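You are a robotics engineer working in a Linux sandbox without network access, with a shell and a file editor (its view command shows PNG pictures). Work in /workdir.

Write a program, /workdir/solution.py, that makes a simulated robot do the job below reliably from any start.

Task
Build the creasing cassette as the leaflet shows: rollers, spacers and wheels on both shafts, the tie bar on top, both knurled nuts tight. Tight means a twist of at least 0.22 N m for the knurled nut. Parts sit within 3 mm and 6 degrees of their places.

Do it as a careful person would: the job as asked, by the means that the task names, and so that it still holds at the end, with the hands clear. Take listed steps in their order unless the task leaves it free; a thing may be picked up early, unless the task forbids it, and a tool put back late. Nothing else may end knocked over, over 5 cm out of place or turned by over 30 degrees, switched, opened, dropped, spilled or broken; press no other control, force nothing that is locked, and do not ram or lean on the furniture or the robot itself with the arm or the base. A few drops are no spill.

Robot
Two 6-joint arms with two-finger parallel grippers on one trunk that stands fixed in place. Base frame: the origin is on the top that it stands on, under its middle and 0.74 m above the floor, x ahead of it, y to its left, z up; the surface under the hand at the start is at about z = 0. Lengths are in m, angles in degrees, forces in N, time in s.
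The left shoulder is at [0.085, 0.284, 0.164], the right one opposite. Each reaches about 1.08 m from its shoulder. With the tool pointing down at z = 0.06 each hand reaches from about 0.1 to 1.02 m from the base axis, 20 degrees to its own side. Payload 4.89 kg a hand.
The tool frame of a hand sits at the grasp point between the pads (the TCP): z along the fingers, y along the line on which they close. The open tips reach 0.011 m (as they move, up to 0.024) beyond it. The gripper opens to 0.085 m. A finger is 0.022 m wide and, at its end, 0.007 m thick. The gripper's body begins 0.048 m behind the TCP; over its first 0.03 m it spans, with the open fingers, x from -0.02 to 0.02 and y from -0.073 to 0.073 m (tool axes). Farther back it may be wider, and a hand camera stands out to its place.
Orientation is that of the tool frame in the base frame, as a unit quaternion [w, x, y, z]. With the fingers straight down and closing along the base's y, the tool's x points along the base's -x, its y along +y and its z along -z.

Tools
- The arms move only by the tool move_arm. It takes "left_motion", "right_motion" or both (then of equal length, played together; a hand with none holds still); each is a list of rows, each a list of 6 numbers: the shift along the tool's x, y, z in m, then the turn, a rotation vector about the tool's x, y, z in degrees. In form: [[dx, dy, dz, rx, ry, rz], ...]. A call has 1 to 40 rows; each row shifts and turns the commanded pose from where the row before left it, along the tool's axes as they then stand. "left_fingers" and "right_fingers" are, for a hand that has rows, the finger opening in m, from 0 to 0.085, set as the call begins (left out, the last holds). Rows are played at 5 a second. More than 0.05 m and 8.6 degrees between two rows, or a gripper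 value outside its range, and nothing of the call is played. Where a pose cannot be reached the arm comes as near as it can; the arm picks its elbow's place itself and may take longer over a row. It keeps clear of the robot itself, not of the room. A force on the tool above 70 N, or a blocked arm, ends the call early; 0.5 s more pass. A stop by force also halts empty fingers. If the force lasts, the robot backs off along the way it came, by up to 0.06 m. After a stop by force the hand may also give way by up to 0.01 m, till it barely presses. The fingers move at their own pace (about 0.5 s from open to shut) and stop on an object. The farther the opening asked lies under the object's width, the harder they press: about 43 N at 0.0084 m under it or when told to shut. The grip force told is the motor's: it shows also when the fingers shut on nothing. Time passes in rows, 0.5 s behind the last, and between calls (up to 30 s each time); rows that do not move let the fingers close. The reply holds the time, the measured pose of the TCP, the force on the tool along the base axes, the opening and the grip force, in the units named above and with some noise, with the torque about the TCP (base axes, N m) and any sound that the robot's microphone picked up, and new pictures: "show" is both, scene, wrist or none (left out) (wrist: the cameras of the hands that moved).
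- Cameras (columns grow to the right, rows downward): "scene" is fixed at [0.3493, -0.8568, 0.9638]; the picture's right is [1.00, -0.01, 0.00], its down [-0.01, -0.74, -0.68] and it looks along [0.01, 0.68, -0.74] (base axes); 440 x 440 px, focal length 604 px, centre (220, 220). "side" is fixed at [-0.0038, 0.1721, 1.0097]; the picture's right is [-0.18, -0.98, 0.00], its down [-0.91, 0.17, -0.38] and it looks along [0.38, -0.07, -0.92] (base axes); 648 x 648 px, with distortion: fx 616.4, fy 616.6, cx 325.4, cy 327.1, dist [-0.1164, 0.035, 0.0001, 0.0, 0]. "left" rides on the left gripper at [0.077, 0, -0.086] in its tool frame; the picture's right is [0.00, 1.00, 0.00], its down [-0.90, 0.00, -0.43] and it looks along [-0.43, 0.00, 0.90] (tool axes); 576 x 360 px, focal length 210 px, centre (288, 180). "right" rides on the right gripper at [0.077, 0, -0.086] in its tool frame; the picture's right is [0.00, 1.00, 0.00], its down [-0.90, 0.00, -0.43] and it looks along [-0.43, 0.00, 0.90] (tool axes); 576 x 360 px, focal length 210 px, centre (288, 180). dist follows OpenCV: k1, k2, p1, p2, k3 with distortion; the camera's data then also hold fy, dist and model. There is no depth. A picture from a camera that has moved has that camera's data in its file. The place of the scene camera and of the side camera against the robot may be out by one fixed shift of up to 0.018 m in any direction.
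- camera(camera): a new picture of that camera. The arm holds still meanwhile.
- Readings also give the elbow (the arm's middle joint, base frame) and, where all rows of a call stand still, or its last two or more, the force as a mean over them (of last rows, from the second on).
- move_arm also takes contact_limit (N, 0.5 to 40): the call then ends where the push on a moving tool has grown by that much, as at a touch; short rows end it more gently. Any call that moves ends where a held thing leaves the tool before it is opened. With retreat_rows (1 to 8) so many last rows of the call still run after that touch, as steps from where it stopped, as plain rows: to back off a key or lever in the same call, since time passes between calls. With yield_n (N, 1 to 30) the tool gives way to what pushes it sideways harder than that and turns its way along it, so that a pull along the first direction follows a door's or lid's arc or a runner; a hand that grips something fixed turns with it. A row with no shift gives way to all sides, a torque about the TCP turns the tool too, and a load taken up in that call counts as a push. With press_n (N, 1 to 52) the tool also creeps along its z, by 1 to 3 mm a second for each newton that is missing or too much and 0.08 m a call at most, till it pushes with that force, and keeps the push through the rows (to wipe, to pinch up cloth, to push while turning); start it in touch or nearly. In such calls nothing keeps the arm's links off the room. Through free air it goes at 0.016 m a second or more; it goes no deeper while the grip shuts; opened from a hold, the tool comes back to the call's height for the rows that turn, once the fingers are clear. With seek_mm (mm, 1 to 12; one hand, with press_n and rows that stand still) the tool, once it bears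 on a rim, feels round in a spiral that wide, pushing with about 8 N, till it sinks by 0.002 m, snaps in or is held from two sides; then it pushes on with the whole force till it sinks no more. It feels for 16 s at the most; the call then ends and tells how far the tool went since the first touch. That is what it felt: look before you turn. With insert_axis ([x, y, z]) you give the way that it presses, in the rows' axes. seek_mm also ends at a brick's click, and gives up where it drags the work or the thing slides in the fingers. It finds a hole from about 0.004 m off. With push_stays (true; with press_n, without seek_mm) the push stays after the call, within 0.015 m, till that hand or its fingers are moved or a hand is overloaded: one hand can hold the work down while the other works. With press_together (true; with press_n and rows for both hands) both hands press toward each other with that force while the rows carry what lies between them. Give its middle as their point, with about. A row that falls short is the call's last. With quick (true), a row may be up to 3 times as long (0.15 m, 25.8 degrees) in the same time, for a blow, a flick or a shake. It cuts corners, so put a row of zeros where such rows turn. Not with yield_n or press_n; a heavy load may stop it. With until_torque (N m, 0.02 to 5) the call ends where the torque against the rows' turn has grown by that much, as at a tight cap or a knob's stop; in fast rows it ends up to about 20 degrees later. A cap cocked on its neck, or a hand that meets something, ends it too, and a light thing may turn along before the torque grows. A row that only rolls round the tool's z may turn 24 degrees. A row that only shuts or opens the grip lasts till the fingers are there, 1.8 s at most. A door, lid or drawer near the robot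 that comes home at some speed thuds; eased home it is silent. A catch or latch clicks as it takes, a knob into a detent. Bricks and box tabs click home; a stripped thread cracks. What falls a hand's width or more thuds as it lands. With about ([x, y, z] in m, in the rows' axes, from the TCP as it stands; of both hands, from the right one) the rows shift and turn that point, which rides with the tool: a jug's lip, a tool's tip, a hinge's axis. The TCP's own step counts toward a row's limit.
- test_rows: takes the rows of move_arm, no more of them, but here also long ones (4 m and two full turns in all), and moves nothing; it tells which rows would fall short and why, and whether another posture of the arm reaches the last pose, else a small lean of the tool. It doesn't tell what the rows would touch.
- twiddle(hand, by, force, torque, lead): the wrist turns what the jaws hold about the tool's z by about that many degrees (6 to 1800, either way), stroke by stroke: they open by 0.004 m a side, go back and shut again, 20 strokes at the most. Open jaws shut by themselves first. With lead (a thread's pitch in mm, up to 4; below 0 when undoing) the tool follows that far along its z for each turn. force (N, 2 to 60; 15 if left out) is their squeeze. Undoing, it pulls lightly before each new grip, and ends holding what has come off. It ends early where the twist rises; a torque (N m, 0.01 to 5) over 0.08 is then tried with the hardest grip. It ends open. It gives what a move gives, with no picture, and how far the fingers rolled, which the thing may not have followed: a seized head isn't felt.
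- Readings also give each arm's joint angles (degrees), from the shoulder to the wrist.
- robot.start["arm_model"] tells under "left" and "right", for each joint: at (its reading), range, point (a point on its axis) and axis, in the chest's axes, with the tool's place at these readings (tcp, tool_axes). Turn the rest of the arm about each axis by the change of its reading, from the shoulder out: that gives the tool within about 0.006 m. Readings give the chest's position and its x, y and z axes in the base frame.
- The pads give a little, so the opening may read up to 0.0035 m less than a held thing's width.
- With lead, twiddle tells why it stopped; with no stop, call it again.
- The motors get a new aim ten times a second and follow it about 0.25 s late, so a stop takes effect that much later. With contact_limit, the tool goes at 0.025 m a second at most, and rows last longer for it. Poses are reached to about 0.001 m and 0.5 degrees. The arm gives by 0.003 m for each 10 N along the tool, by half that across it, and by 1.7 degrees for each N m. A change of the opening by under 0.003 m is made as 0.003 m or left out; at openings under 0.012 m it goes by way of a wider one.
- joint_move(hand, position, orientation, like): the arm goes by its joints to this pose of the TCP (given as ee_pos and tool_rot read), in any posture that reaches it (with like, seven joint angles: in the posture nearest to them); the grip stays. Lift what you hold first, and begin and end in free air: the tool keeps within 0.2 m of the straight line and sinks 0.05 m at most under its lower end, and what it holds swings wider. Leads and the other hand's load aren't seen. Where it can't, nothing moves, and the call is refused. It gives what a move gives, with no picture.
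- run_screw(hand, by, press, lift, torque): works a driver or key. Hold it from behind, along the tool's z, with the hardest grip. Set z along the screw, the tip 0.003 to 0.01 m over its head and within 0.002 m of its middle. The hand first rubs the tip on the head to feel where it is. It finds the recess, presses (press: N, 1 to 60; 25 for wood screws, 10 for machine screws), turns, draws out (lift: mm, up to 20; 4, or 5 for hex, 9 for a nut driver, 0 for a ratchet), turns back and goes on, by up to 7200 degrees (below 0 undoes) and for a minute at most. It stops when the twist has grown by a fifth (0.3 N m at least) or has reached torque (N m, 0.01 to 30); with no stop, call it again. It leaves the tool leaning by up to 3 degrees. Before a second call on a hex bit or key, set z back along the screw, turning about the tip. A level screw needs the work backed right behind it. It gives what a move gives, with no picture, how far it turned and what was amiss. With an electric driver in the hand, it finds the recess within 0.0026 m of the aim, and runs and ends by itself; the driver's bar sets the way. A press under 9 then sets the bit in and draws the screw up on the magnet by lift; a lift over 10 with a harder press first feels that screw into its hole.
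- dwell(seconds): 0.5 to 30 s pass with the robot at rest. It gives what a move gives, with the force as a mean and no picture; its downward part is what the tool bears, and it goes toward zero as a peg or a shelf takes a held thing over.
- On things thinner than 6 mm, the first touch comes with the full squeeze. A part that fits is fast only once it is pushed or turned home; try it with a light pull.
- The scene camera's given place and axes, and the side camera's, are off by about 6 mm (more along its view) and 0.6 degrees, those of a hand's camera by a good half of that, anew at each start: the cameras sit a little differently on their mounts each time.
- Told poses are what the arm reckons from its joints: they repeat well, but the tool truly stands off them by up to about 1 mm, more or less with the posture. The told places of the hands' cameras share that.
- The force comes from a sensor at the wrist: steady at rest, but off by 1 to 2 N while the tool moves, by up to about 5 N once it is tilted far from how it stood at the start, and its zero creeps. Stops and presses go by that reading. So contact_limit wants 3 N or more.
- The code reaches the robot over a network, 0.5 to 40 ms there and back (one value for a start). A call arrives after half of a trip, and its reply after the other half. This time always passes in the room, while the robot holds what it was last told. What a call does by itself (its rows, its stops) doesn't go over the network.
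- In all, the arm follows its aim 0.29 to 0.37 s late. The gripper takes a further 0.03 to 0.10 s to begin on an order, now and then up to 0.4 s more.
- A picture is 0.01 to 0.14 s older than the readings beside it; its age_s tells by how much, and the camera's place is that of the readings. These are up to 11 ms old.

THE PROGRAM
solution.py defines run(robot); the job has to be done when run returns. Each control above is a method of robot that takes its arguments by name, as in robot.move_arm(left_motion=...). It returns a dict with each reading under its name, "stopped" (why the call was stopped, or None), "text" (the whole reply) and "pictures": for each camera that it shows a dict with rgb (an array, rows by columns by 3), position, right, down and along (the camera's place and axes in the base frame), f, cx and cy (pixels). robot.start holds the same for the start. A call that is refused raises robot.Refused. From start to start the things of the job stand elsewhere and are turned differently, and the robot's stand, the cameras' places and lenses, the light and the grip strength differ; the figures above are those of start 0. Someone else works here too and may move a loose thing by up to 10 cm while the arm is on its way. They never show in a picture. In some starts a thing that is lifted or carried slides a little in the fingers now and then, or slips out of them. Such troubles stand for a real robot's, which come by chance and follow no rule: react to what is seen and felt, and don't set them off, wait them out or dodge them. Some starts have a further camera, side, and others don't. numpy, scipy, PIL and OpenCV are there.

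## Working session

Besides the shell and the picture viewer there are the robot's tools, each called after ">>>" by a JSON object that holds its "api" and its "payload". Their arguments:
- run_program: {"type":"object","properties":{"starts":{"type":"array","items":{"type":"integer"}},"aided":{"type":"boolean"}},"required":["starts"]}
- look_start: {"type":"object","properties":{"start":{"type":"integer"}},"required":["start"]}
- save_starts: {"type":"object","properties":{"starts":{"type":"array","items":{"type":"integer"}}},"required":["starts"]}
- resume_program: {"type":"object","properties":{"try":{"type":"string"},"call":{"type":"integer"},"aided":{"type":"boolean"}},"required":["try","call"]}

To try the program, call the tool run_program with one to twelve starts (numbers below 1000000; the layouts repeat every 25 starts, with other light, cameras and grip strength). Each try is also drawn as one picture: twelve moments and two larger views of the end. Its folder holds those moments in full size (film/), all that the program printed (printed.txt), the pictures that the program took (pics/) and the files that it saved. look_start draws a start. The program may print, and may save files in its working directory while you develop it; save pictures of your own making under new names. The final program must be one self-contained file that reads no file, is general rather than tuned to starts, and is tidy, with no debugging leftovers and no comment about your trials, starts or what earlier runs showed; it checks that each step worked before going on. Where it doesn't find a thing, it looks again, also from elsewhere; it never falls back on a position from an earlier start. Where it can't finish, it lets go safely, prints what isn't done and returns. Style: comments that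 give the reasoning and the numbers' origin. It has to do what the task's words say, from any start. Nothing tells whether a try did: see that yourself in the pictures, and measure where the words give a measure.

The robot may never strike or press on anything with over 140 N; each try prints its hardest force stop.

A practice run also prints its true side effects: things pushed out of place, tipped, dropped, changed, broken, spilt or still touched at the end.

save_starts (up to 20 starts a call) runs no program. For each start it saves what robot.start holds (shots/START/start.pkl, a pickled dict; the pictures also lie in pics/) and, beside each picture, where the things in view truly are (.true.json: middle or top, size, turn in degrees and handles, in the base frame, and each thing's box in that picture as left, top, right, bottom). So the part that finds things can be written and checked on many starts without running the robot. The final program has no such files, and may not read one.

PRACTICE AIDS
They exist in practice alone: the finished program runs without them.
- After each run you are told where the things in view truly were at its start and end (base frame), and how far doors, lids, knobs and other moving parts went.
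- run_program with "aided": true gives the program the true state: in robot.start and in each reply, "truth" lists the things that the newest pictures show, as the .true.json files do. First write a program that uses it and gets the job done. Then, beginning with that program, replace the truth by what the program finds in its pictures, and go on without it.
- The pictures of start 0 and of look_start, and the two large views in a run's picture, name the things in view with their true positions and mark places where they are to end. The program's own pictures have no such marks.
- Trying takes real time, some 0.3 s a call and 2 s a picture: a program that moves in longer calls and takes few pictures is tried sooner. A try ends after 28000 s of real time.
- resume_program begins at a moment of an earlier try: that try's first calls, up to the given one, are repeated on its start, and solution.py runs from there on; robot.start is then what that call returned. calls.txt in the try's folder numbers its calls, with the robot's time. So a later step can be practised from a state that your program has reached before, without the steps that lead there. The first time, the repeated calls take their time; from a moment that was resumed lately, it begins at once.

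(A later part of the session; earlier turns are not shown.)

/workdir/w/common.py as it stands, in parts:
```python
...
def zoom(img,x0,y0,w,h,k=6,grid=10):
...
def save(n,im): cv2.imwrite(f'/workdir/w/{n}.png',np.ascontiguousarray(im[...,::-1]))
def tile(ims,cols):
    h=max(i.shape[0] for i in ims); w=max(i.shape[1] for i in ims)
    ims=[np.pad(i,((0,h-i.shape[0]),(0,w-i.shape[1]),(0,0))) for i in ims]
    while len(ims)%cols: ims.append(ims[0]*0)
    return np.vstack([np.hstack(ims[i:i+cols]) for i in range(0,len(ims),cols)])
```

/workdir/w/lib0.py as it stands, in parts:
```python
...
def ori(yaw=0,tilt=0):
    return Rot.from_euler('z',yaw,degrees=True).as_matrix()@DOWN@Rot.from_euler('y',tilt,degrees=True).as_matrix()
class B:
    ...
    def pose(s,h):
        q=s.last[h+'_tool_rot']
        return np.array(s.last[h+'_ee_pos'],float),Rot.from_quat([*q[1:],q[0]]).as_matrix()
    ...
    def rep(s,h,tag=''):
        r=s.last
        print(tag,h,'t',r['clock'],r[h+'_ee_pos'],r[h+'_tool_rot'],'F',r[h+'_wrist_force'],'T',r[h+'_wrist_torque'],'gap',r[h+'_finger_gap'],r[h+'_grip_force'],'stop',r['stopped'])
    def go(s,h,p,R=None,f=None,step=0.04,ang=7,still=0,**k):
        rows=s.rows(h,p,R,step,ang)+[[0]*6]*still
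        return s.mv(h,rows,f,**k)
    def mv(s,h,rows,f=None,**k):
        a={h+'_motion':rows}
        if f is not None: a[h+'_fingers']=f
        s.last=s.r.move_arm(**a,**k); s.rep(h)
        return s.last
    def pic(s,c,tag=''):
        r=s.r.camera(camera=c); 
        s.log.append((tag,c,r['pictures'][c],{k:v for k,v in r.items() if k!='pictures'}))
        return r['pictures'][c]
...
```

View /workdir/w/v.png

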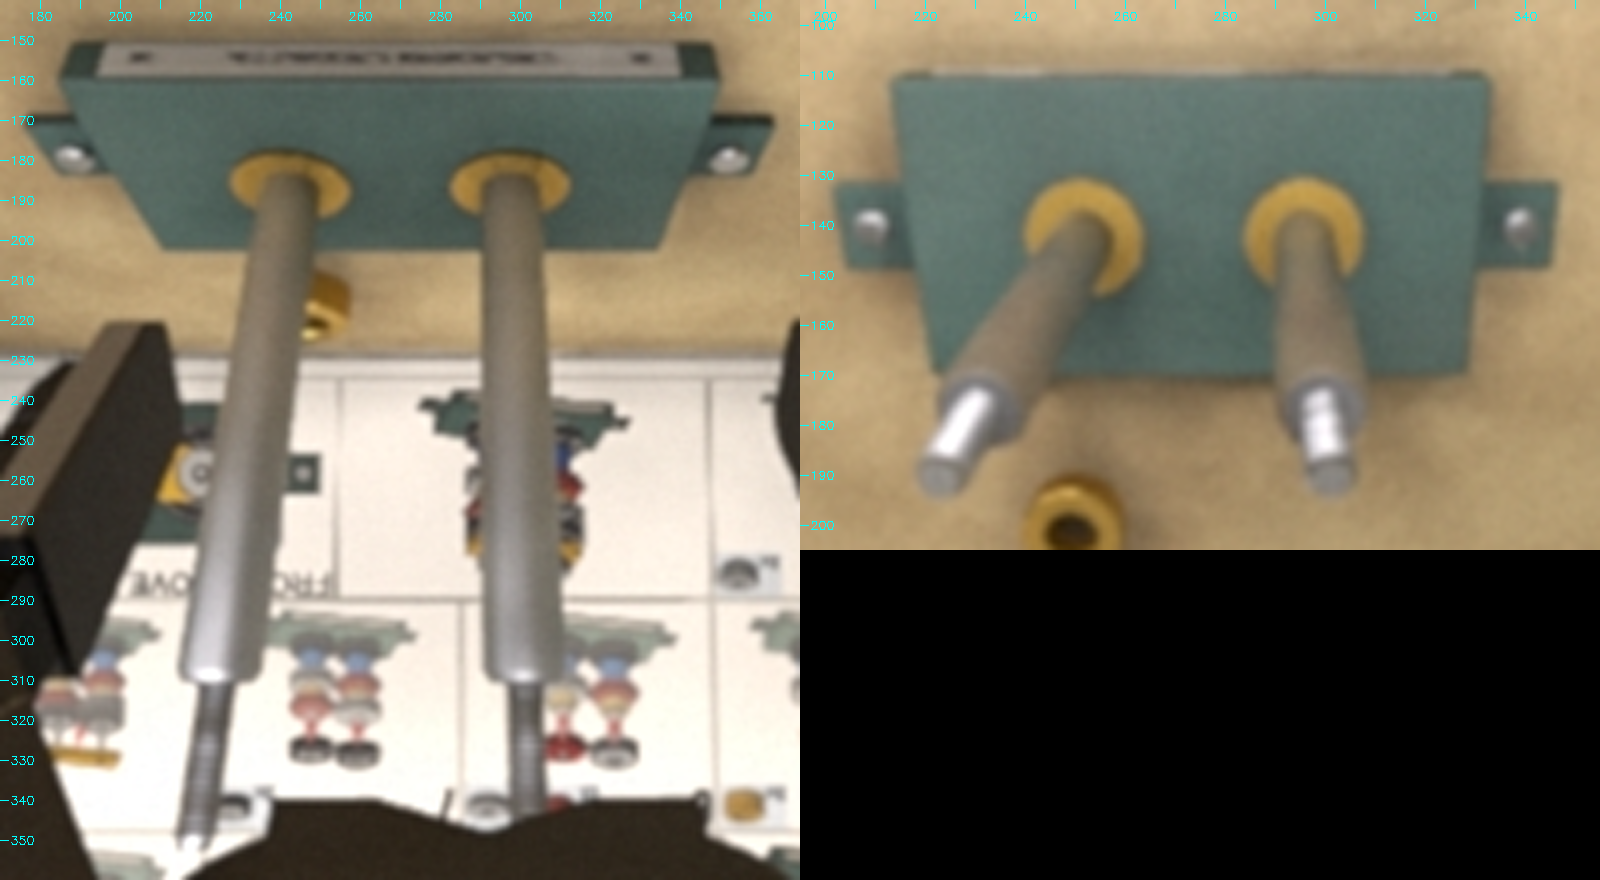

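```bash
cd /workdir/w; python3 -c "
from common import *
L=pickle.load(open('../runs/004_start0/log.pkl','rb'))
def ray(c,u,v):
    d=c['along']+c['right']*(u-c['cx'])/c['f']+c['down']*(v-c['cy'])/c['f']; return np.array(c['position']),d/np.linalg.norm(d)
def tri(*o):
    A=np.zeros((3,3));b=np.zeros(3)
    for i,u,v in o:
        p,d=ray(L[i][2],u,v); M=np.eye(3)-np.outer(d,d); A+=M; b+=M@p
    return np.linalg.solve(A,b).round(4)
print('collarR',tri((6,242.5,186.5),(3,251.7,142.5)))
print('collarL',tri((6,297.5,186.3),(3,296,142)))
print('shoulderR',tri((6,225,310),(3,231,177)))
print('shoulderL',tri((6,301,310),(3,299.5,177)))
print('tipR',tri((6,218.5,352),(3,223.5,190)))
print('c1',tri((6,185,159.5),(3,213.5,111)),tri((6,350,159.5),(3,333.5,111)),tri((6,211,202.5),(3,222,170)),tri((6,334.5,202),(3,328.5,170)))
"
```

```text
collarR [0.3765 0.0625 0.0176]
collarL [0.3759 0.1202 0.0175]
shoulderR [0.3758 0.0634 0.1279]
shoulderL [0.3758 0.1201 0.1277]
tipR [0.375  0.0637 0.1522]
c1 [0.3375 0.017  0.0137] [0.3379 0.1665 0.0128] [0.4162 0.0173 0.0152] [0.4168 0.1666 0.0136]
```

```bash
cd /workdir; cat > w/e2.py <<'E'
def run(robot):
    b=B(robot); h='right'
    b.go('left',[0.45,0.5,0.35],ori(0))
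    b.go(h,[0.34,-0.11,0.06],ori(0,0))
    for g in (0.085,0.07,0.053,0.03,0.0):
        b.go(h,[0.34,-0.11,0.035],ori(0,0),f=g,still=3)
        b.go(h,[0.34,-0.11,0.005],ori(0,0),step=0.001,contact_limit=4)
        b.last=robot.dwell(seconds=0.5); b.rep(h,f'touch {g}')
    b.go(h,[0.34,-0.11,0.06],ori(0,0))
    b.go(h,[0.34,-0.11,0.20],ori(0,0))
    b.go(h,[0.376,0.0635,0.19],ori(0,0))
    b.go(h,[0.376,0.0635,0.16],ori(0,0),step=0.001,contact_limit=4)
    b.last=robot.dwell(seconds=0.5); b.rep(h,f'touch tip')
    b.go(h,[0.376,0.0635,0.20],ori(0,0))
    b.go(h,[0.427,-0.125,0.20],ori(90,0),f=0.075)
    b.go(h,[0.427,-0.125,0.06],ori(90,0)); b.pic(h)
    b.go(h,[0.427,-0.125,0.023],ori(90,0),still=1); b.pic(h)
    b.mv(h,[[0]*6]*3,f=0.045)
    b.go(h,[0.427,-0.125,0.19],ori(90,0)); b.pic(h)
    b.go(h,[0.376,0.0635,0.18],ori(90,0),still=2); b.pic(h)
    b.go(h,[0.376,0.0635,0.155],ori(90,0),contact_limit=5,still=2); b.pic(h)
    b.go(h,[0.376,0.0635,0.115],ori(90,0),contact_limit=5,still=2); b.pic(h); print(b.last['text'])
    b.mv(h,[[0]*6]*3,f=0.075); print(b.last['text']); b.pic(h)
    b.go(h,[0.376,0.0635,0.19],ori(90,0)); b.pic(h)
    b.save()
E
cat w/lib0.py w/e2.py > solution.py
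cat > w/show.py <<'E'
import sys
from common import *
run=sorted(glob.glob('/workdir/runs/*'))[-1] if sys.argv[1]=='-' else '/workdir/runs/'+sys.argv[1]
L=pickle.load(open(run+'/log.pkl','rb'))
idx=eval(sys.argv[2]) if len(sys.argv)>2 else range(len(L))
k=float(sys.argv[3]) if len(sys.argv)>3 else 1
cols=int(sys.argv[4]) if len(sys.argv)>4 else 3
ims=[]
for i in idx:
    im=cv2.resize(L[i][2]['rgb'],None,fx=k,fy=k,interpolation=cv2.INTER_CUBIC if k>1 else cv2.INTER_AREA).copy()
    cv2.putText(im,f'{i} {L[i][0]}',(5,20),0,.6,(0,255,255),2); ims.append(im)
save('v',tile(ims,cols))
E
```

```text
(no output)
```

>>> {"api": "run_program", "payload": {"starts": [0]}}

```text
start 0: the program ran to its end; ended at 66 s after 41 calls; force stops 0; side effects: none; picture: runs/005_start0/film.png
truly, at the start (base frame, m): rubber pull roller middle [0.427, -0.125, 0.009], turned -93.0 degrees; long spacer middle [0.237, 0.238, 0.013], turned -78.0 degrees; ribbed creasing wheel middle [0.545, -0.166, 0.008], turned -48.0 degrees; short spacer middle [0.466, 0.05, 0.007], turned 143.0 degrees; grooved creasing wheel middle [0.363, 0.409, 0.008], turned -9.0 degrees; rubber pull roller middle [0.278, 0.152, 0.009], turned -30.0 degrees; rubber pull roller middle [0.263, -0.073, 0.009], turned -46.0 degrees; long spacer middle [0.367, -0.224, 0.013], turned -97.0 degrees; grooved creasing wheel middle [0.183, -0.186, 0.008], turned 104.0 degrees; short spacer middle [0.325, 0.23, 0.007], turned 179.0 degrees; ribbed creasing wheel middle [0.229, 0.065, 0.008], turned 178.0 degrees; rubber pull roller middle [0.275, 0.421, 0.009], turned -24.0 degrees; tie bar middle [0.454, 0.357, 0.005], turned -124.0 degrees; knurled nut middle [0.138, 0.075, 0.008],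 turned -158.0 degrees; knurled nut middle [0.299, -0.265, 0.008], turned -113.0 degrees; leaflet middle [0.618, 0.104, 0.133], turned -90.0 degrees
truly, at the end (base frame, m): rubber pull roller middle [0.377, 0.064, 0.133], turned -93.0 degrees; long spacer middle [0.237, 0.238, 0.013], turned -78.0 degrees; ribbed creasing wheel middle [0.545, -0.166, 0.008], turned -48.0 degrees; short spacer middle [0.466, 0.05, 0.007], turned 143.0 degrees; grooved creasing wheel middle [0.363, 0.409, 0.008], turned -9.0 degrees; rubber pull roller middle [0.278, 0.152, 0.009], turned -30.0 degrees; rubber pull roller middle [0.263, -0.073, 0.009], turned -46.0 degrees; long spacer middle [0.367, -0.224, 0.013], turned -97.0 degrees; grooved creasing wheel middle [0.183, -0.186, 0.008], turned 104.0 degrees; short spacer middle [0.325, 0.23, 0.007], turned 179.0 degrees; ribbed creasing wheel middle [0.229, 0.065, 0.008], turned 178.0 degrees; rubber pull roller middle [0.275, 0.421, 0.009], turned -24.0 degrees; tie bar middle [0.454, 0.357, 0.005], turned -124.0 degrees; knurled nut middle [0.138, 0.075, 0.008], turned -158.0 degrees; knurled nut middle [0.299, -0.265, 0.008], turned -113.0 degrees; leaflet middle [0.618, 0.104, 0.133], turned -90.0 degrees
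3761, 0.0635, 0.1547] [-0.001, 0.708, -0.706, -0.002] F [0.4, -0.1, -0.6] T [0.02, 0.07, 0.01] gap 0.0528 33.6 stop None
 right t 63.7 [0.3762, 0.064, 0.148] [-0.001, 0.708, -0.706, -0.002] F [0.4, -0.1, 0.7] T [-0.02, 0.08, 0.0] gap 0.0528 33.7 stop stopped in row 1 (right hand): the force on the tool changed by as much as was asked; the commanded pose now lies on the row's line, as far along as the tool got
clock: 63.7
left_ee_pos: [0.4497, 0.4999, 0.3501]
left_tool_rot: [0.001, 0.0, 1.0, 0.0]
left_wrist_force: [0.1, -0.3, 0.1]
left_wrist_torque: [0.05, -0.01, -0.02]
left_finger_gap: 0.0853
left_grip_force: 0.0
left_joint angles: [-31.3, -16.0, 0.0, 103.2, 87.2, 89.9, -31.2]
left_elbow: [-0.0368, 0.3529, 0.5732]
right_ee_pos: [0.3762, 0.064, 0.148]
right_tool_rot: [-0.001, 0.708, -0.706, -0.002]
right_wrist_force: [0.4, -0.1, 0.7]
right_wrist_torque: [-0.02, 0.08, 0.0]
right_finger_gap: 0.0528
right_grip_force: 33.7
right_joint angles: [43.3, 15.7, 0.0, 102.1, 117.9, 89.8, -46.9]
right_elbow: [0.1389, -0.336, 0.5728]
right joints allow a turn about the tool's z of: [220.0, -120.0]
chest position: [-0.0001, -0.0002, 0.1639]
chest axes: [[1.0, 0.0, 0.0], [0.0, 1.0, 0.0], [0.0, 0.0, 1.0]]
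stopped in row 1 (right hand): the force on the tool changed by as much as was asked; the commanded pose now lies on the row's line, as far along as the tool got
 right t 65.2 [0.3761, 0.064, 0.148] [-0.001, 0.708, -0.706, -0.002] F [0.5, 0.0, 0.4] T [0.0, 0.08, 0.0] gap 0.0748 0.1 stop None
clock: 65.2
left_ee_pos: [0.4497, 0.4998, 0.3501]
left_tool_rot: [0.001, 0.0, 1.0, 0.0]
left_wrist_force: [0.1, -0.6, 0.3]
left_mean force: [0.16, -0.5, 0.27]
left_wrist_torque: [0.08, -0.01, -0.01]
left_finger_gap: 0.0853
left_grip_force: 0.0
left_joint angles: [-31.3, -16.0, 0.0, 103.2, 87.2, 89.9, -31.2]
left_elbow: [-0.0368, 0.3529, 0.5732]
right_ee_pos: [0.3761, 0.064, 0.148]
right_tool_rot: [-0.001, 0.708, -0.706, -0.002]
right_wrist_force: [0.5, 0.0, 0.4]
right_mean force: [0.37, -0.02, 0.06]
right_wrist_torque: [0.0, 0.08, 0.0]
right_finger_gap: 0.0748
right_grip_force: 0.1
right_joint angles: [43.3, 15.7, 0.0, 102.1, 117.9, 89.8, -46.9]
right_elbow: [0.1389, -0.336, 0.5728]
right joints allow a turn about the tool's z of: [220.0, -120.0]
chest position: [-0.0001, -0.0002, 0.1639]
chest axes: [[1.0, 0.0, 0.0], [0.0, 1.0, 0.0], [0.0, 0.0, 1.0]]
 right t 66.4 [0.3759, 0.0627, 0.1895] [0.001, 0.708, -0.706, 0.001] F [0.4, 0.2, -0.2] T [-0.01, 0.07, -0.01] gap 0.0748 0.1 stop None
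```

```bash
cd /workdir; grep -E "^(touch| right t)" runs/005_start0/printed.txt | cut -c1-150 | grep -E "touch|t [56][0-9]\."; cd w; python3 show.py - "range(8)" 1.0 3
```

```text
touch 0.085 right t 12.6 [0.3407, -0.1095, 0.0109] [0.0, 0.001, 1.0, 0.0] F [0.3, 0.6, 0.9] T [-0.09, 0.05, 0.01] gap 0.0853 0.5 stop None
touch 0.07 right t 19.9 [0.3402, -0.1103, 0.016] [0.0, -0.003, 1.0, 0.0] F [0.3, 0.3, 0.2] T [-0.05, 0.04, 0.01] gap 0.07 0.3 stop None
touch 0.053 right t 26.6 [0.3396, -0.11, 0.0201] [0.0, 0.002, 1.0, 0.0] F [0.4, -0.1, 0.3] T [-0.02, 0.08, 0.0] gap 0.0528 0.7 stop None
touch 0.03 right t 32.6 [0.3398, -0.1098, 0.0235] [-0.001, -0.003, 1.0, 0.0] F [0.3, 0.5, 0.8] T [-0.05, 0.05, 0.01] gap 0.03 0.0 stop None
touch 0.0 right t 38.3 [0.3403, -0.1105, 0.0237] [-0.001, 0.002, 1.0, 0.0] F [0.4, 0.8, 0.4] T [-0.11, 0.05, 0.01] gap 0.0 34.4 stop None
touch tip right t 47.9 [0.3764, 0.0637, 0.1732] [0.0, 0.002, 1.0, 0.001] F [0.6, 0.2, 0.4] T [-0.03, 0.08, 0.0] gap 0.0 34.0 stop None
 right t 52.1 [0.4264, -0.1252, 0.1995] [-0.002, -0.707, 0.708, 0.001] F [0.5, -0.1, 0.1] T [0.01, 0.09, -0.02] gap 0.0752 0.0 stop None
 right t 53.6 [0.4273, -0.1249, 0.06] [0.003, -0.706, 0.708, 0.001] F [0.8, -0.3, 0.2] T [0.04, 0.13, 0.0] gap 0.0752 0.1 stop None
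 right t 54.8 [0.4274, -0.1247, 0.0227] [0.0, 0.709, -0.705, 0.003] F [0.8, 0.1, 0.4] T [-0.01, 0.12, 0.0] gap 0.0752 0.1 stop None
 right t 56.3 [0.4273, -0.1247, 0.0228] [0.0, 0.709, -0.705, 0.003] F [0.6, -0.2, 0.1] T [0.05, 0.06, 0.01] gap 0.0528 33.7 stop None
 right t 58.0 [0.4274, -0.1249, 0.1898] [-0.001, -0.706, 0.708, 0.0] F [0.4, -0.1, -1.0] T [0.02, 0.05, -0.01] gap 0.0528 33.9 stop None
 right t 60.1 [0.3758, 0.0637, 0.1808] [-0.001, -0.706, 0.708, 0.0] F [0.4, 0.0, -0.5] T [0.02, 0.06, 0.0] gap 0.0528 33.5 stop None
 right t 62.3 [0.3761, 0.0635, 0.1547] [-0.001, 0.708, -0.706, -0.002] F [0.4, -0.1, -0.6] T [0.02, 0.07, 0.01] gap 0.0528 33.6 stop None
 right t 63.7 [0.3762, 0.064, 0.148] [-0.001, 0.708, -0.706, -0.002] F [0.4, -0.1, 0.7] T [-0.02, 0.08, 0.0] gap 0.0528 33.7 stop stopped in row 1 (ri
 right t 65.2 [0.3761, 0.064, 0.148] [-0.001, 0.708, -0.706, -0.002] F [0.5, 0.0, 0.4] T [0.0, 0.08, 0.0] gap 0.0748 0.1 stop None
 right t 66.4 [0.3759, 0.0627, 0.1895] [0.001, 0.708, -0.706, 0.001] F [0.4, 0.2, -0.2] T [-0.01, 0.07, -0.01] gap 0.0748 0.1 stop None
```

View /workdir/w/v.png

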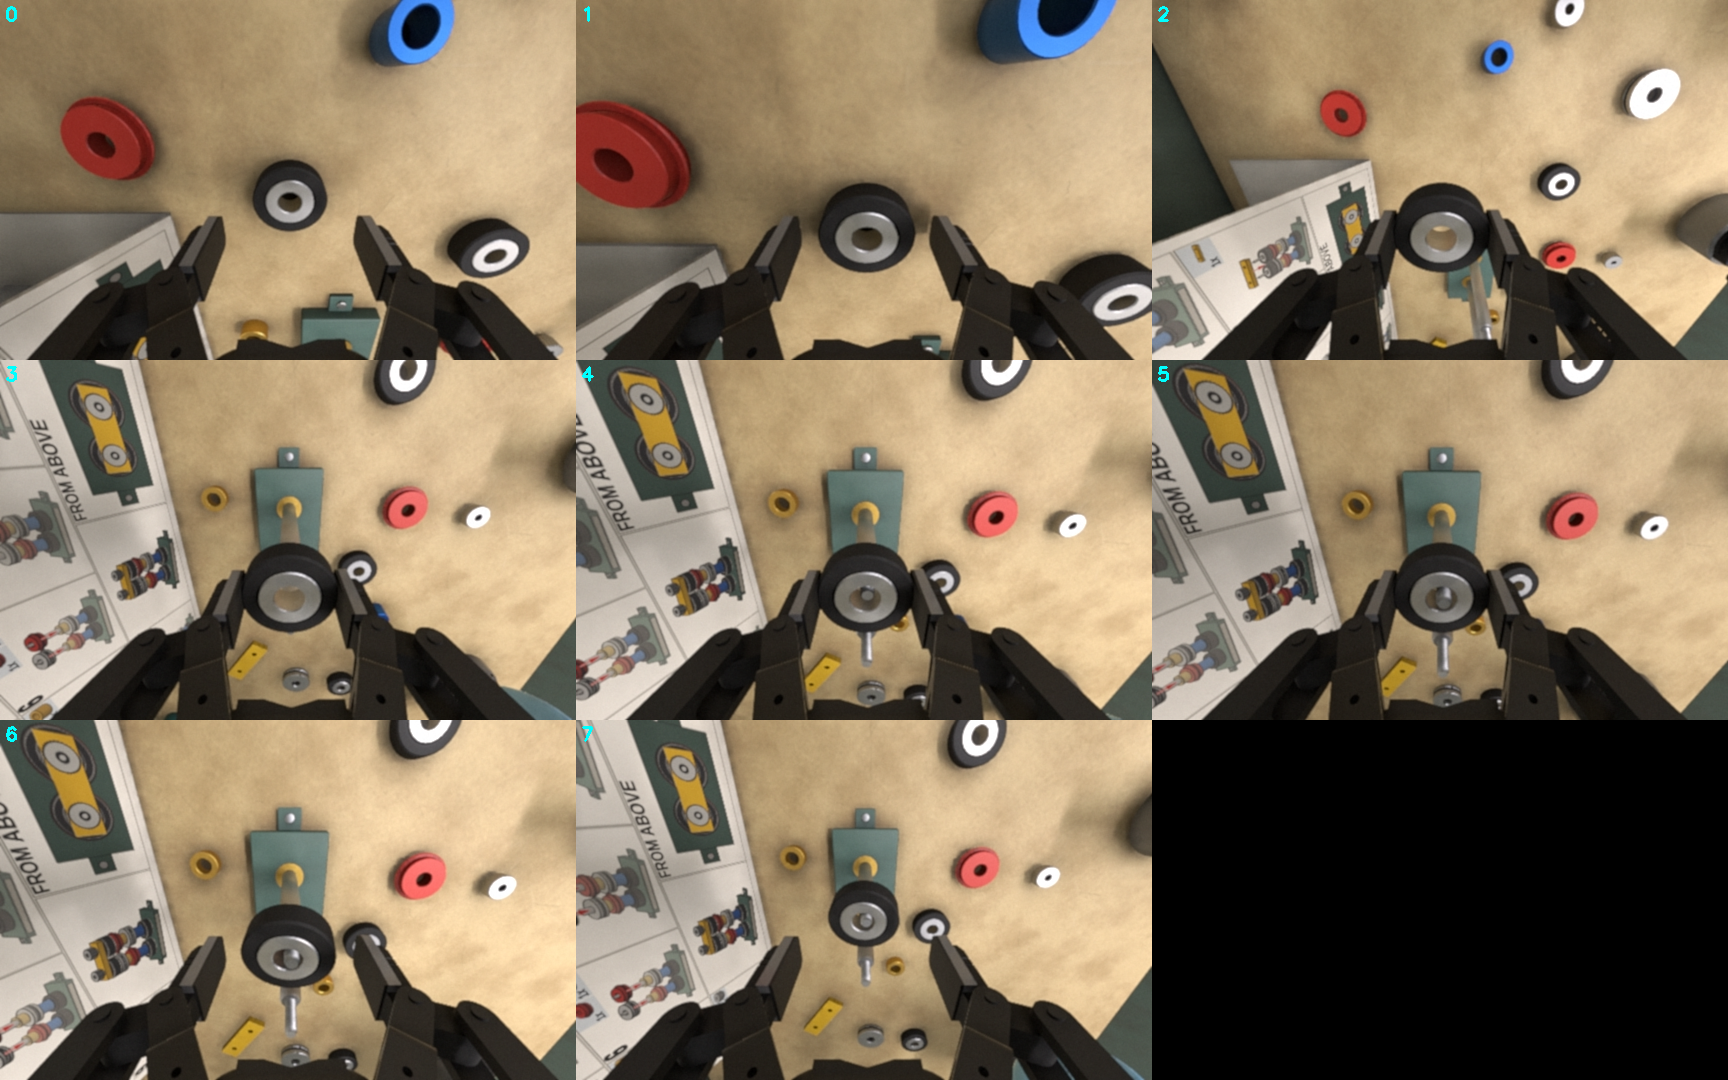

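```bash
cd /workdir; tail -14 runs/005_start0/calls.txt; cat > w/e3.py <<'E'
def run(robot):
    b=B(robot); h='right'
    def probe(x,y):
        b.go(h,[x,y,0.150],ori(90,0),still=2)
        b.go(h,[x,y,0.150],ori(90,0),still=2)
        b.go(h,[x,y,0.143],ori(90,0),contact_limit=4,step=0.002)
        r=b.last
        print('PROBE',x,y,r[h+'_ee_pos'],r[h+'_wrist_force'],r[h+'_wrist_torque'],bool(r['stopped']))
        p=b.pose(h)[0]; b.go(h,[p[0],p[1],0.150],ori(90,0))
    for x in np.arange(0.3735,0.3786,0.001):
        for y in np.arange(0.061,0.0661,0.001):
            probe(round(x,4),round(y,4))
E
cat w/lib0.py w/e3.py > solution.py
```

```text
28 54.8 s camera
29 56.3 s move_arm
30 58.0 s move_arm
31 58.0 s camera
32 60.1 s move_arm
33 60.2 s camera
34 62.3 s move_arm
35 62.4 s camera
36 63.7 s move_arm
37 63.7 s camera
38 65.2 s move_arm
39 65.3 s camera
40 66.4 s move_arm
41 66.4 s camera
```

>>> {"api": "resume_program", "payload": {"try": "005_start0", "call": 34}}

```text
start 0: the program ran to its end; ended at 237 s after 144 calls; force stops 0; side effects: cassette a1 is still touched; picture: runs/006_start0/film.png
truly, at the start (base frame, m): rubber pull roller middle [0.427, -0.125, 0.009], turned -93.0 degrees; long spacer middle [0.237, 0.238, 0.013], turned -78.0 degrees; ribbed creasing wheel middle [0.545, -0.166, 0.008], turned -48.0 degrees; short spacer middle [0.466, 0.05, 0.007], turned 143.0 degrees; grooved creasing wheel middle [0.363, 0.409, 0.008], turned -9.0 degrees; rubber pull roller middle [0.278, 0.152, 0.009], turned -30.0 degrees; rubber pull roller middle [0.263, -0.073, 0.009], turned -46.0 degrees; long spacer middle [0.367, -0.224, 0.013], turned -97.0 degrees; grooved creasing wheel middle [0.183, -0.186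, 0.008], turned 104.0 degrees; short spacer middle [0.325, 0.23, 0.007], turned 179.0 degrees; ribbed creasing wheel middle [0.229, 0.065, 0.008], turned 178.0 degrees; rubber pull roller middle [0.275, 0.421, 0.009], turned -24.0 degrees; tie bar middle [0.454, 0.357, 0.005], turned -124.0 degrees; knurled nut middle [0.138, 0.075, 0.008], turned -158.0 degrees; knurled nut middle [0.299, -0.265, 0.008], turned -113.0 degrees; leaflet middle [0.618, 0.104, 0.133], turned -90.0 degrees
truly, at the end (base frame, m): rubber pull roller middle [0.378, 0.065, 0.137], turned -93.0 degrees; long spacer middle [0.237, 0.238, 0.013], turned -78.0 degrees; ribbed creasing wheel middle [0.545, -0.166, 0.008], turned -48.0 degrees; short spacer middle [0.466, 0.05, 0.007], turned 143.0 degrees; grooved creasing wheel middle [0.363, 0.409, 0.008], turned -9.0 degrees; rubber pull roller middle [0.278, 0.152, 0.009], turned -30.0 degrees; rubber pull roller middle [0.263, -0.073, 0.009], turned -46.0 degrees; long spacer middle [0.367, -0.224, 0.013], turned -97.0 degrees; grooved creasing wheel middle [0.183, -0.186, 0.008], turned 104.0 degrees; short spacer middle [0.325, 0.23, 0.007], turned 179.0 degrees; ribbed creasing wheel middle [0.229, 0.065, 0.008], turned 178.0 degrees; rubber pull roller middle [0.275, 0.421, 0.009], turned -24.0 degrees; tie bar middle [0.454, 0.357, 0.005], turned -124.0 degrees; knurled nut middle [0.138, 0.075, 0.008], turned -158.0 degrees; knurled nut middle [0.299, -0.265, 0.008], turned -113.0 degrees; leaflet middle [0.618, 0.104, 0.133], turned -90.0 degrees
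22.7 [0.3792, 0.0627, 0.1494] [0.0, 0.707, -0.707, 0.0] F [0.7, -0.2, -1.5] T [0.02, 0.12, -0.01] gap 0.0528 33.3 stop None
 right t 224.0 [0.3783, 0.0635, 0.1501] [-0.001, 0.707, -0.707, -0.001] F [0.6, 0.1, -1.0] T [-0.04, 0.1, -0.01] gap 0.0528 33.7 stop None
 right t 225.3 [0.3783, 0.0647, 0.1501] [0.0, 0.707, -0.707, 0.0] F [0.6, 0.4, -1.2] T [-0.06, 0.08, -0.01] gap 0.0528 33.9 stop None
 right t 226.7 [0.3785, 0.0646, 0.1478] [0.0, 0.707, -0.707, -0.001] F [0.5, 0.1, 0.6] T [0.02, 0.08, -0.01] gap 0.0528 33.2 stop stopped in row 4 (right hand): the force on the tool changed by as much as was asked; the commanded pose now lies on the row's line, as far along as the tool got
PROBE 0.3785 0.064 [0.3785, 0.0646, 0.1478] [0.5, 0.1, 0.6] [0.02, 0.08, -0.01] True
 right t 227.6 [0.3782, 0.0646, 0.1498] [0.0, -0.707, 0.707, -0.005] F [0.5, 0.2, -1.4] T [-0.03, 0.08, 0.0] gap 0.0528 33.8 stop None
 right t 228.9 [0.3784, 0.0645, 0.1507] [0.0, -0.707, 0.707, 0.003] F [0.3, -0.2, -1.0] T [0.02, 0.06, -0.02] gap 0.0528 33.8 stop None
 right t 230.2 [0.3783, 0.0648, 0.1492] [-0.001, -0.707, 0.707, 0.002] F [-0.5, -2.7, -0.9] T [0.01, 0.06, 0.01] gap 0.0528 33.6 stop None
 right t 231.6 [0.3786, 0.0645, 0.1477] [0.001, 0.707, -0.707, 0.004] F [-0.3, -0.3, 0.4] T [-0.01, 0.05, 0.0] gap 0.0528 33.4 stop stopped in row 4 (right hand): the force on the tool changed by as much as was asked; the commanded pose now lies on the row's line, as far along as the tool got
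PROBE 0.3785 0.065 [0.3786, 0.0645, 0.1477] [-0.3, -0.3, 0.4] [-0.01, 0.05, 0.0] True
 right t 232.5 [0.3782, 0.065, 0.1486] [0.002, -0.707, 0.707, -0.001] F [-1.2, -2.2, -2.5] T [0.01, 0.06, -0.01] gap 0.0528 33.3 stop None
 right t 233.8 [0.378, 0.0651, 0.1503] [0.002, 0.707, -0.707, -0.003] F [-3.0, -3.0, -4.1] T [-0.07, 0.06, -0.01] gap 0.0528 34.1 stop None
 right t 235.1 [0.3779, 0.0652, 0.1503] [-0.003, -0.707, 0.707, 0.0] F [-5.8, -7.7, -1.5] T [-0.07, 0.17, -0.01] gap 0.0528 33.1 stop None
 right t 236.2 [0.3779, 0.0652, 0.1502] [0.003, 0.708, -0.707, 0.0] F [-3.1, -4.6, 0.0] T [-0.06, 0.13, -0.01] gap 0.0528 33.7 stop stopped in row 3 (right hand): the force on the tool changed by as much as was asked; the commanded pose now lies on the row's line, as far along as the tool got
PROBE 0.3785 0.066 [0.3779, 0.0652, 0.1502] [-3.1, -4.6, 0.0] [-0.06, 0.13, -0.01] True
 right t 237.1 [0.3778, 0.0653, 0.1503] [-0.002, 0.708, -0.706, 0.0] F [-5.7, -7.4, -1.4] T [-0.1, 0.17, 0.0] gap 0.0528 33.6 stop None
```

```bash
cd /workdir; grep PROBE runs/006_start0/printed.txt
```

```text
PROBE 0.3735 0.061 [0.3746, 0.0613, 0.1458] [5.0, 1.0, -3.3] [0.05, 0.06, 0.01] True
PROBE 0.3735 0.062 [0.3735, 0.0628, 0.1482] [0.4, 0.2, 0.2] [-0.05, 0.05, 0.0] True
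PROBE 0.3735 0.063 [0.3735, 0.0634, 0.148] [0.9, -0.4, 0.2] [0.04, 0.15, 0.0] True
PROBE 0.3735 0.064 [0.3731, 0.0634, 0.1481] [0.1, 0.1, 0.2] [-0.05, 0.06, 0.0] True
PROBE 0.3735 0.065 [0.3728, 0.0655, 0.1481] [0.6, 0.2, 0.6] [-0.08, 0.07, 0.01] True
PROBE 0.3735 0.066 [0.3737, 0.0658, 0.1479] [0.6, 0.4, 0.1] [-0.05, 0.09, 0.0] True
PROBE 0.3745 0.061 [0.3748, 0.0611, 0.1454] [1.0, 0.8, -1.6] [-0.02, 0.05, 0.01] True
PROBE 0.3745 0.062 [0.3752, 0.0621, 0.1463] [0.4, -0.3, 0.2] [-0.01, 0.04, -0.01] True
PROBE 0.3745 0.063 [0.3745, 0.0632, 0.1479] [0.0, 0.1, 0.5] [0.01, 0.0, 0.0] True
PROBE 0.3745 0.064 [0.3746, 0.0642, 0.148] [-0.2, -0.1, 0.5] [0.01, -0.03, 0.0] True
PROBE 0.3745 0.065 [0.3744, 0.0646, 0.1479] [0.1, 0.1, 0.8] [-0.02, 0.01, 0.02] True
PROBE 0.3745 0.066 [0.3746, 0.066, 0.1478] [0.8, 0.5, 0.1] [-0.07, 0.1, 0.01] True
PROBE 0.3755 0.061 [0.3753, 0.0615, 0.1456] [-1.1, 0.5, -1.8] [-0.01, 0.08, 0.0] True
PROBE 0.3755 0.062 [0.3755, 0.0617, 0.1465] [0.6, 0.1, -0.9] [0.01, 0.1, -0.01] True
PROBE 0.3755 0.063 [0.3763, 0.0628, 0.148] [0.0, 0.2, -0.2] [-0.03, 0.02, -0.01] True
PROBE 0.3755 0.064 [0.3757, 0.064, 0.1478] [0.6, -0.2, 0.4] [0.02, 0.1, 0.0] True
PROBE 0.3755 0.065 [0.375, 0.0649, 0.148] [0.4, 0.6, 0.2] [-0.06, 0.09, -0.01] True
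PROBE 0.3755 0.066 [0.3752, 0.066, 0.1478] [0.8, -0.9, 0.6] [0.09, 0.13, 0.0] True
PROBE 0.3765 0.061 [0.3762, 0.0613, 0.1471] [-0.3, 0.5, -0.7] [0.01, 0.1, 0.0] True
PROBE 0.3765 0.062 [0.3771, 0.0621, 0.1479] [0.9, 0.2, 0.0] [-0.02, 0.14, 0.0] True
PROBE 0.3765 0.063 [0.3764, 0.0631, 0.148] [0.6, 0.3, 0.3] [-0.02, 0.09, -0.01] True
PROBE 0.3765 0.064 [0.3773, 0.0642, 0.148] [0.4, 0.0, 0.2] [-0.01, 0.03, 0.0] True
PROBE 0.3765 0.065 [0.3761, 0.0647, 0.1477] [0.5, -0.2, 0.2] [0.03, 0.09, -0.02] True
PROBE 0.3765 0.066 [0.3766, 0.0658, 0.1494] [1.0, 0.0, -1.3] [-0.02, 0.16, -0.01] True
PROBE 0.3775 0.061 [0.3772, 0.0607, 0.1479] [0.1, -0.1, -0.2] [0.0, 0.05, 0.01] True
PROBE 0.3775 0.062 [0.3772, 0.062, 0.1476] [0.7, -0.4, -0.3] [-0.01, 0.07, 0.0] True
PROBE 0.3775 0.063 [0.3773, 0.0632, 0.1478] [0.3, -0.4, -0.2] [0.06, 0.07, 0.0] True
PROBE 0.3775 0.064 [0.3774, 0.0641, 0.1476] [0.5, -0.1, 0.4] [0.0, 0.08, 0.0] True
PROBE 0.3775 0.065 [0.378, 0.065, 0.1478] [0.5, 0.4, -0.1] [-0.05, 0.12, -0.01] True
PROBE 0.3775 0.066 [0.3774, 0.0655, 0.1483] [-0.5, -3.5, -2.4] [-0.06, 0.01, 0.0] True
PROBE 0.3785 0.061 [0.3785, 0.0607, 0.1478] [0.4, 0.1, 0.3] [-0.03, 0.11, -0.01] True
PROBE 0.3785 0.062 [0.3783, 0.0616, 0.1481] [0.6, 0.4, 0.0] [-0.07, 0.1, 0.0] True
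PROBE 0.3785 0.063 [0.3794, 0.0625, 0.1478] [0.4, 0.0, 0.4] [0.02, 0.1, 0.0] True
PROBE 0.3785 0.064 [0.3785, 0.0646, 0.1478] [0.5, 0.1, 0.6] [0.02, 0.08, -0.01] True
PROBE 0.3785 0.065 [0.3786, 0.0645, 0.1477] [-0.3, -0.3, 0.4] [-0.01, 0.05, 0.0] True
PROBE 0.3785 0.066 [0.3779, 0.0652, 0.1502] [-3.1, -4.6, 0.0] [-0.06, 0.13, -0.01] True
```

```bash
cd /workdir; cat > w/e3.py <<'E'
def run(robot):
    b=B(robot); h='right'
    b.go(h,[0.3765,0.0635,0.150],ori(90,0),still=2)
    b.mv(h,[[0]*6]*3,press_n=8,seek_mm=4); print(b.last['text'].split('\n')[-1]); b.pic(h)
    b.last=robot.dwell(seconds=0.5); b.rep(h)
    b.mv(h,[[0]*6]*3,f=0.075); print(b.last['text'].split('\n')[-2:]); b.pic(h)
    p=b.pose(h)[0]
    b.go(h,[p[0],p[1],0.19],ori(90,0)); b.pic(h)
    b.save()
E
cat w/lib0.py w/e3.py > solution.py
```

```text
(no output)
```

>>> {"api": "resume_program", "payload": {"try": "005_start0", "call": 34}}

```text
start 0: the program ran to its end; ended at 76 s after 8 calls; force stops 0; side effects: none; picture: runs/007_start0/film.png
truly, at the start (base frame, m): rubber pull roller middle [0.427, -0.125, 0.009], turned -93.0 degrees; long spacer middle [0.237, 0.238, 0.013], turned -78.0 degrees; ribbed creasing wheel middle [0.545, -0.166, 0.008], turned -48.0 degrees; short spacer middle [0.466, 0.05, 0.007], turned 143.0 degrees; grooved creasing wheel middle [0.363, 0.409, 0.008], turned -9.0 degrees; rubber pull roller middle [0.278, 0.152, 0.009], turned -30.0 degrees; rubber pull roller middle [0.263, -0.073, 0.009], turned -46.0 degrees; long spacer middle [0.367, -0.224, 0.013], turned -97.0 degrees; grooved creasing wheel middle [0.183, -0.186, 0.008], turned 104.0 degrees; short spacer middle [0.325, 0.23, 0.007], turned 179.0 degrees;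 ribbed creasing wheel middle [0.229, 0.065, 0.008], turned 178.0 degrees; rubber pull roller middle [0.275, 0.421, 0.009], turned -24.0 degrees; tie bar middle [0.454, 0.357, 0.005], turned -124.0 degrees; knurled nut middle [0.138, 0.075, 0.008], turned -158.0 degrees; knurled nut middle [0.299, -0.265, 0.008], turned -113.0 degrees; leaflet middle [0.618, 0.104, 0.133], turned -90.0 degrees
truly, at the end (base frame, m): rubber pull roller middle [0.375, 0.061, 0.025], turned -93.0 degrees; long spacer middle [0.237, 0.238, 0.013], turned -78.0 degrees; ribbed creasing wheel middle [0.545, -0.166, 0.008], turned -48.0 degrees; short spacer middle [0.466, 0.05, 0.007], turned 143.0 degrees; grooved creasing wheel middle [0.363, 0.409, 0.008], turned -9.0 degrees; rubber pull roller middle [0.278, 0.152, 0.009], turned -30.0 degrees; rubber pull roller middle [0.263, -0.073, 0.009], turned -46.0 degrees; long spacer middle [0.367, -0.224, 0.013], turned -97.0 degrees; grooved creasing wheel middle [0.183, -0.186, 0.008], turned 104.0 degrees; short spacer middle [0.325, 0.23, 0.007], turned 179.0 degrees; ribbed creasing wheel middle [0.229, 0.065, 0.008], turned 178.0 degrees; rubber pull roller middle [0.275, 0.421, 0.009], turned -24.0 degrees; tie bar middle [0.454, 0.357, 0.005], turned -124.0 degrees; knurled nut middle [0.138, 0.075, 0.008], turned -158.0 degrees; knurled nut middle [0.299, -0.265, 0.008], turned -113.0 degrees; leaflet middle [0.618, 0.104, 0.133], turned -90.0 degrees
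 right t 63.6 [0.377, 0.0628, 0.1504] [0.0, 0.708, -0.706, -0.002] F [0.1, 0.0, -0.2] T [0.0, 0.01, 0.01] gap 0.0528 33.8 stop None
 right t 72.4 [0.375, 0.0612, 0.101] [-0.004, 0.708, -0.706, 0.005] F [0.5, 0.5, 0.4] T [-0.06, 0.13, -0.02] gap 0.0528 33.6 stop stopped in row 3 (right hand): it sank and bears again, or is held from two sides; the commanded pose is now the measured one
stopped in row 3 (right hand): it sank and bears again, or is held from two sides; the commanded pose is now the measured one
 right t 73.5 [0.375, 0.0612, 0.101] [-0.003, 0.708, -0.706, 0.004] F [0.5, -0.1, 0.3] T [0.02, 0.11, 0.0] gap 0.0528 34.0 stop None
 right t 75.0 [0.375, 0.0612, 0.101] [-0.003, 0.708, -0.706, 0.004] F [0.5, 0.5, 0.5] T [-0.08, 0.09, 0.01] gap 0.0748 0.0 stop None
['chest position: [-0.0001, -0.0002, 0.1639]', 'chest axes: [[1.0, 0.0, 0.0], [0.0, 1.0, 0.0], [0.0, 0.0, 1.0]]']
 right t 76.4 [0.3748, 0.0609, 0.1902] [-0.001, 0.708, -0.706, 0.001] F [0.8, 0.5, -0.7] T [-0.06, 0.12, -0.01] gap 0.0748 0.0 stop None
```

```bash
cd /workdir; cat > w/e4.py <<'E'
def run(robot):
    b=B(robot); h='left'
    def last(): print('   >>',[l for l in b.last['text'].split('\n') if not l.startswith(('left_','right_','chest','clock'))], b.last[h+'_joint angles'])
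    b.go('right',[0.40,-0.35,0.30],ori(0))
    b.go(h,[0.454,0.357,0.20],ori(-124),f=0.06); last()
    b.go(h,[0.454,0.357,0.06],ori(-124)); b.pic(h,'bar')
    b.go(h,[0.454,0.357,0.0255],ori(-124),still=1)
    b.mv(h,[[0]*6]*3,f=0.02)
    b.go(h,[0.454,0.357,0.19],ori(-124)); b.pic(h,'bar held')
    b.go(h,[0.375,0.0893,0.19],ori(-90),still=2); b.pic(h,'bar over')
    b.go(h,[0.375,0.0893,0.177],ori(-90),still=2); b.pic(h,'bar over')
    b.mv(h,[[0]*6]*3,press_n=8,seek_mm=4); last(); b.pic(h,'bar on')
    b.mv(h,[[0]*6]*3,f=0.05)
    p=b.pose(h)[0]
    b.go(h,[p[0],p[1],0.20],ori(-90)); b.pic(h,'bar done')
    b.go(h,[0.45,0.5,0.30],ori(0))
    h='right'
    b.go(h,[0.299,-0.265,0.20],ori(90),f=0.06)
    b.go(h,[0.299,-0.265,0.06],ori(90)); b.pic(h,'nut')
    b.go(h,[0.299,-0.265,0.027],ori(90),still=1)
    b.mv(h,[[0]*6]*3,f=0.02)
    b.go(h,[0.299,-0.265,0.19],ori(90)); b.pic(h,'nut held')
    b.go(h,[0.375,0.0613,0.19],ori(90),still=2)
    b.go(h,[0.375,0.0613,0.179],ori(90),still=2); b.pic(h,'nut over')
    b.mv(h,[[0]*6]*3,press_n=8,seek_mm=3); last(); b.pic(h,'nut on')
    b.save()
E
cat w/lib0.py w/e4.py > solution.py
```

```text
(no output)
```

>>> {"api": "run_program", "payload": {"starts": [0]}}

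```text
start 0: the program ran to its end; ended at 71 s after 30 calls; force stops 0; side effects: cassette bridge is still touched; picture: runs/008_start0/film.png
truly, at the start (base frame, m): rubber pull roller middle [0.427, -0.125, 0.009], turned -93.0 degrees; long spacer middle [0.237, 0.238, 0.013], turned -78.0 degrees; ribbed creasing wheel middle [0.545, -0.166, 0.008], turned -48.0 degrees; short spacer middle [0.466, 0.05, 0.007], turned 143.0 degrees; grooved creasing wheel middle [0.363, 0.409, 0.008], turned -9.0 degrees; rubber pull roller middle [0.278, 0.152, 0.009], turned -30.0 degrees; rubber pull roller middle [0.263, -0.073, 0.009], turned -46.0 degrees; long spacer middle [0.367, -0.224, 0.013], turned -97.0 degrees; grooved creasing wheel middle [0.183, -0.186, 0.008], turned 104.0 degrees; short spacer middle [0.325, 0.23, 0.007], turned 179.0 degrees; ribbed creasing wheel middle [0.229, 0.065, 0.008], turned 178.0 degrees; rubber pull roller middle [0.275, 0.421, 0.009], turned -24.0 degrees; tie bar middle [0.454, 0.357, 0.005], turned -124.0 degrees; knurled nut middle [0.138, 0.075, 0.008], turned -158.0 degrees; knurled nut middle [0.299, -0.265, 0.008], turned -113.0 degrees; leaflet middle [0.618, 0.104, 0.133], turned -90.0 degrees
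truly, at the end (base frame, m): rubber pull roller middle [0.427, -0.125, 0.009], turned -93.0 degrees; long spacer middle [0.237, 0.238, 0.013], turned -78.0 degrees; ribbed creasing wheel middle [0.545, -0.166, 0.008], turned -48.0 degrees; short spacer middle [0.466, 0.05, 0.007], turned 143.0 degrees; grooved creasing wheel middle [0.363, 0.409, 0.008], turned -9.0 degrees; rubber pull roller middle [0.278, 0.152, 0.009], turned -30.0 degrees; rubber pull roller middle [0.263, -0.073, 0.009], turned -46.0 degrees; long spacer middle [0.367, -0.224, 0.013], turned -97.0 degrees; grooved creasing wheel middle [0.183, -0.186, 0.008], turned 104.0 degrees; short spacer middle [0.325, 0.23, 0.007], turned 179.0 degrees; ribbed creasing wheel middle [0.229, 0.065, 0.008], turned 178.0 degrees; rubber pull roller middle [0.275, 0.421, 0.009], turned -24.0 degrees; tie bar middle [0.375, 0.091, 0.13], turned -91.0 degrees; knurled nut middle [0.138, 0.075, 0.008], turned -158.0 degrees; knurled nut middle [0.292, -0.165, 0.008], turned -109.0 degrees; leaflet middle [0.618, 0.104, 0.133], turned -90.0 degrees
3 38.9 stop None
 left t 14.8 [0.3744, 0.0899, 0.1909] [0.0, 0.708, 0.706, -0.001] F [0.2, 0.4, -2.1] T [-0.06, 0.03, 0.01] gap 0.03 39.2 stop None
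 left t 16.1 [0.3754, 0.0889, 0.1774] [0.0, 0.708, 0.706, -0.001] F [-0.1, 0.1, -1.9] T [-0.02, -0.03, 0.0] gap 0.03 39.2 stop None
 left t 33.2 [0.3752, 0.088, 0.1507] [0.003, 0.705, 0.71, 0.001] F [0.7, 1.0, -2.1] T [0.02, -0.05, -0.02] gap 0.03 38.7 stop stopped in row 3 (left hand): it sank and bears again, or is held from two sides; the commanded pose is now the measured one
   >> ["left joints allow a turn about the tool's z of: [110.0, -230.0]", 'the left tool went since the first touch: [-0.0006, -0.0005, -0.0004]', 'stopped in row 3 (left hand): it sank and bears again, or is held from two sides; the commanded pose is now the measured one'] [29.4, -0.4, 0.0, 120.6, 120.5, 90.0, -60.1]
 left t 34.8 [0.3752, 0.088, 0.1507] [0.003, 0.705, 0.71, 0.001] F [-0.3, 0.0, 0.0] T [0.0, -0.06, -0.01] gap 0.0504 0.1 stop None
 left t 35.9 [0.3747, 0.0883, 0.2007] [0.001, 0.708, 0.706, -0.002] F [0.2, -0.1, -0.2] T [0.03, 0.04, -0.02] gap 0.0504 0.1 stop None
 left t 39.2 [0.4487, 0.5002, 0.3005] [0.002, -0.004, 1.0, 0.001] F [0.0, -0.1, 0.1] T [0.03, -0.04, -0.02] gap 0.0504 0.2 stop None
 right t 42.5 [0.2985, -0.2648, 0.1999] [0.001, 0.708, -0.706, 0.001] F [0.7, 0.0, 0.0] T [0.01, 0.11, -0.02] gap 0.06 0.1 stop None
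 right t 44.0 [0.2991, -0.265, 0.0601] [-0.001, 0.707, -0.707, -0.003] F [0.4, 0.1, 0.5] T [-0.02, 0.07, 0.0] gap 0.06 0.0 stop None
 right t 45.1 [0.2986, -0.2651, 0.0272] [-0.001, -0.707, 0.707, -0.001] F [0.4, 0.1, 0.1] T [0.0, 0.06, 0.01] gap 0.06 0.1 stop None
 right t 46.6 [0.2986, -0.2652, 0.0271] [-0.001, -0.707, 0.707, -0.001] F [0.2, 0.2, 0.1] T [-0.01, 0.04, 0.01] gap 0.02 0.1 stop None
 right t 48.3 [0.299, -0.2648, 0.1895] [-0.001, -0.707, 0.707, -0.002] F [0.3, 0.1, -0.3] T [-0.01, 0.06, -0.03] gap 0.02 0.1 stop None
 right t 51.3 [0.3753, 0.0606, 0.1914] [0.001, -0.707, 0.707, 0.002] F [0.9, -0.5, -0.4] T [0.07, 0.14, 0.0] gap 0.02 0.0 stop None
 right t 52.6 [0.3756, 0.0608, 0.1799] [0.001, -0.707, 0.707, 0.002] F [0.4, 0.0, 0.2] T [0.02, 0.09, 0.0] gap 0.02 0.0 stop None
 right t 71.1 [0.3745, 0.0639, 0.1591] [0.0, 0.71, -0.705, 0.0] F [-1.1, -2.6, 7.7] T [0.01, 0.08, 0.04] gap 0.0204 1.6 stop None
   >> ["right joints allow a turn about the tool's z of: [220.0, -120.0]", 'the right tool went since the first touch: [-0.001, 0.0028, 0.0]'] [43.5, 15.0, 0.0, 101.2, 116.2, 90.0, -46.8]
```

```bash
cd /workdir/w; python3 -c "
from common import *
L=pickle.load(open('../runs/008_start0/log.pkl','rb'))
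save('v',tile([zoom(L[i][2]['rgb'],208,130,160,190,3) for i in (0,1,3,4,5)]+[cv2.resize(L[6][2]['rgb'],(480,300))],3))
"
```

```text
(no output)
```

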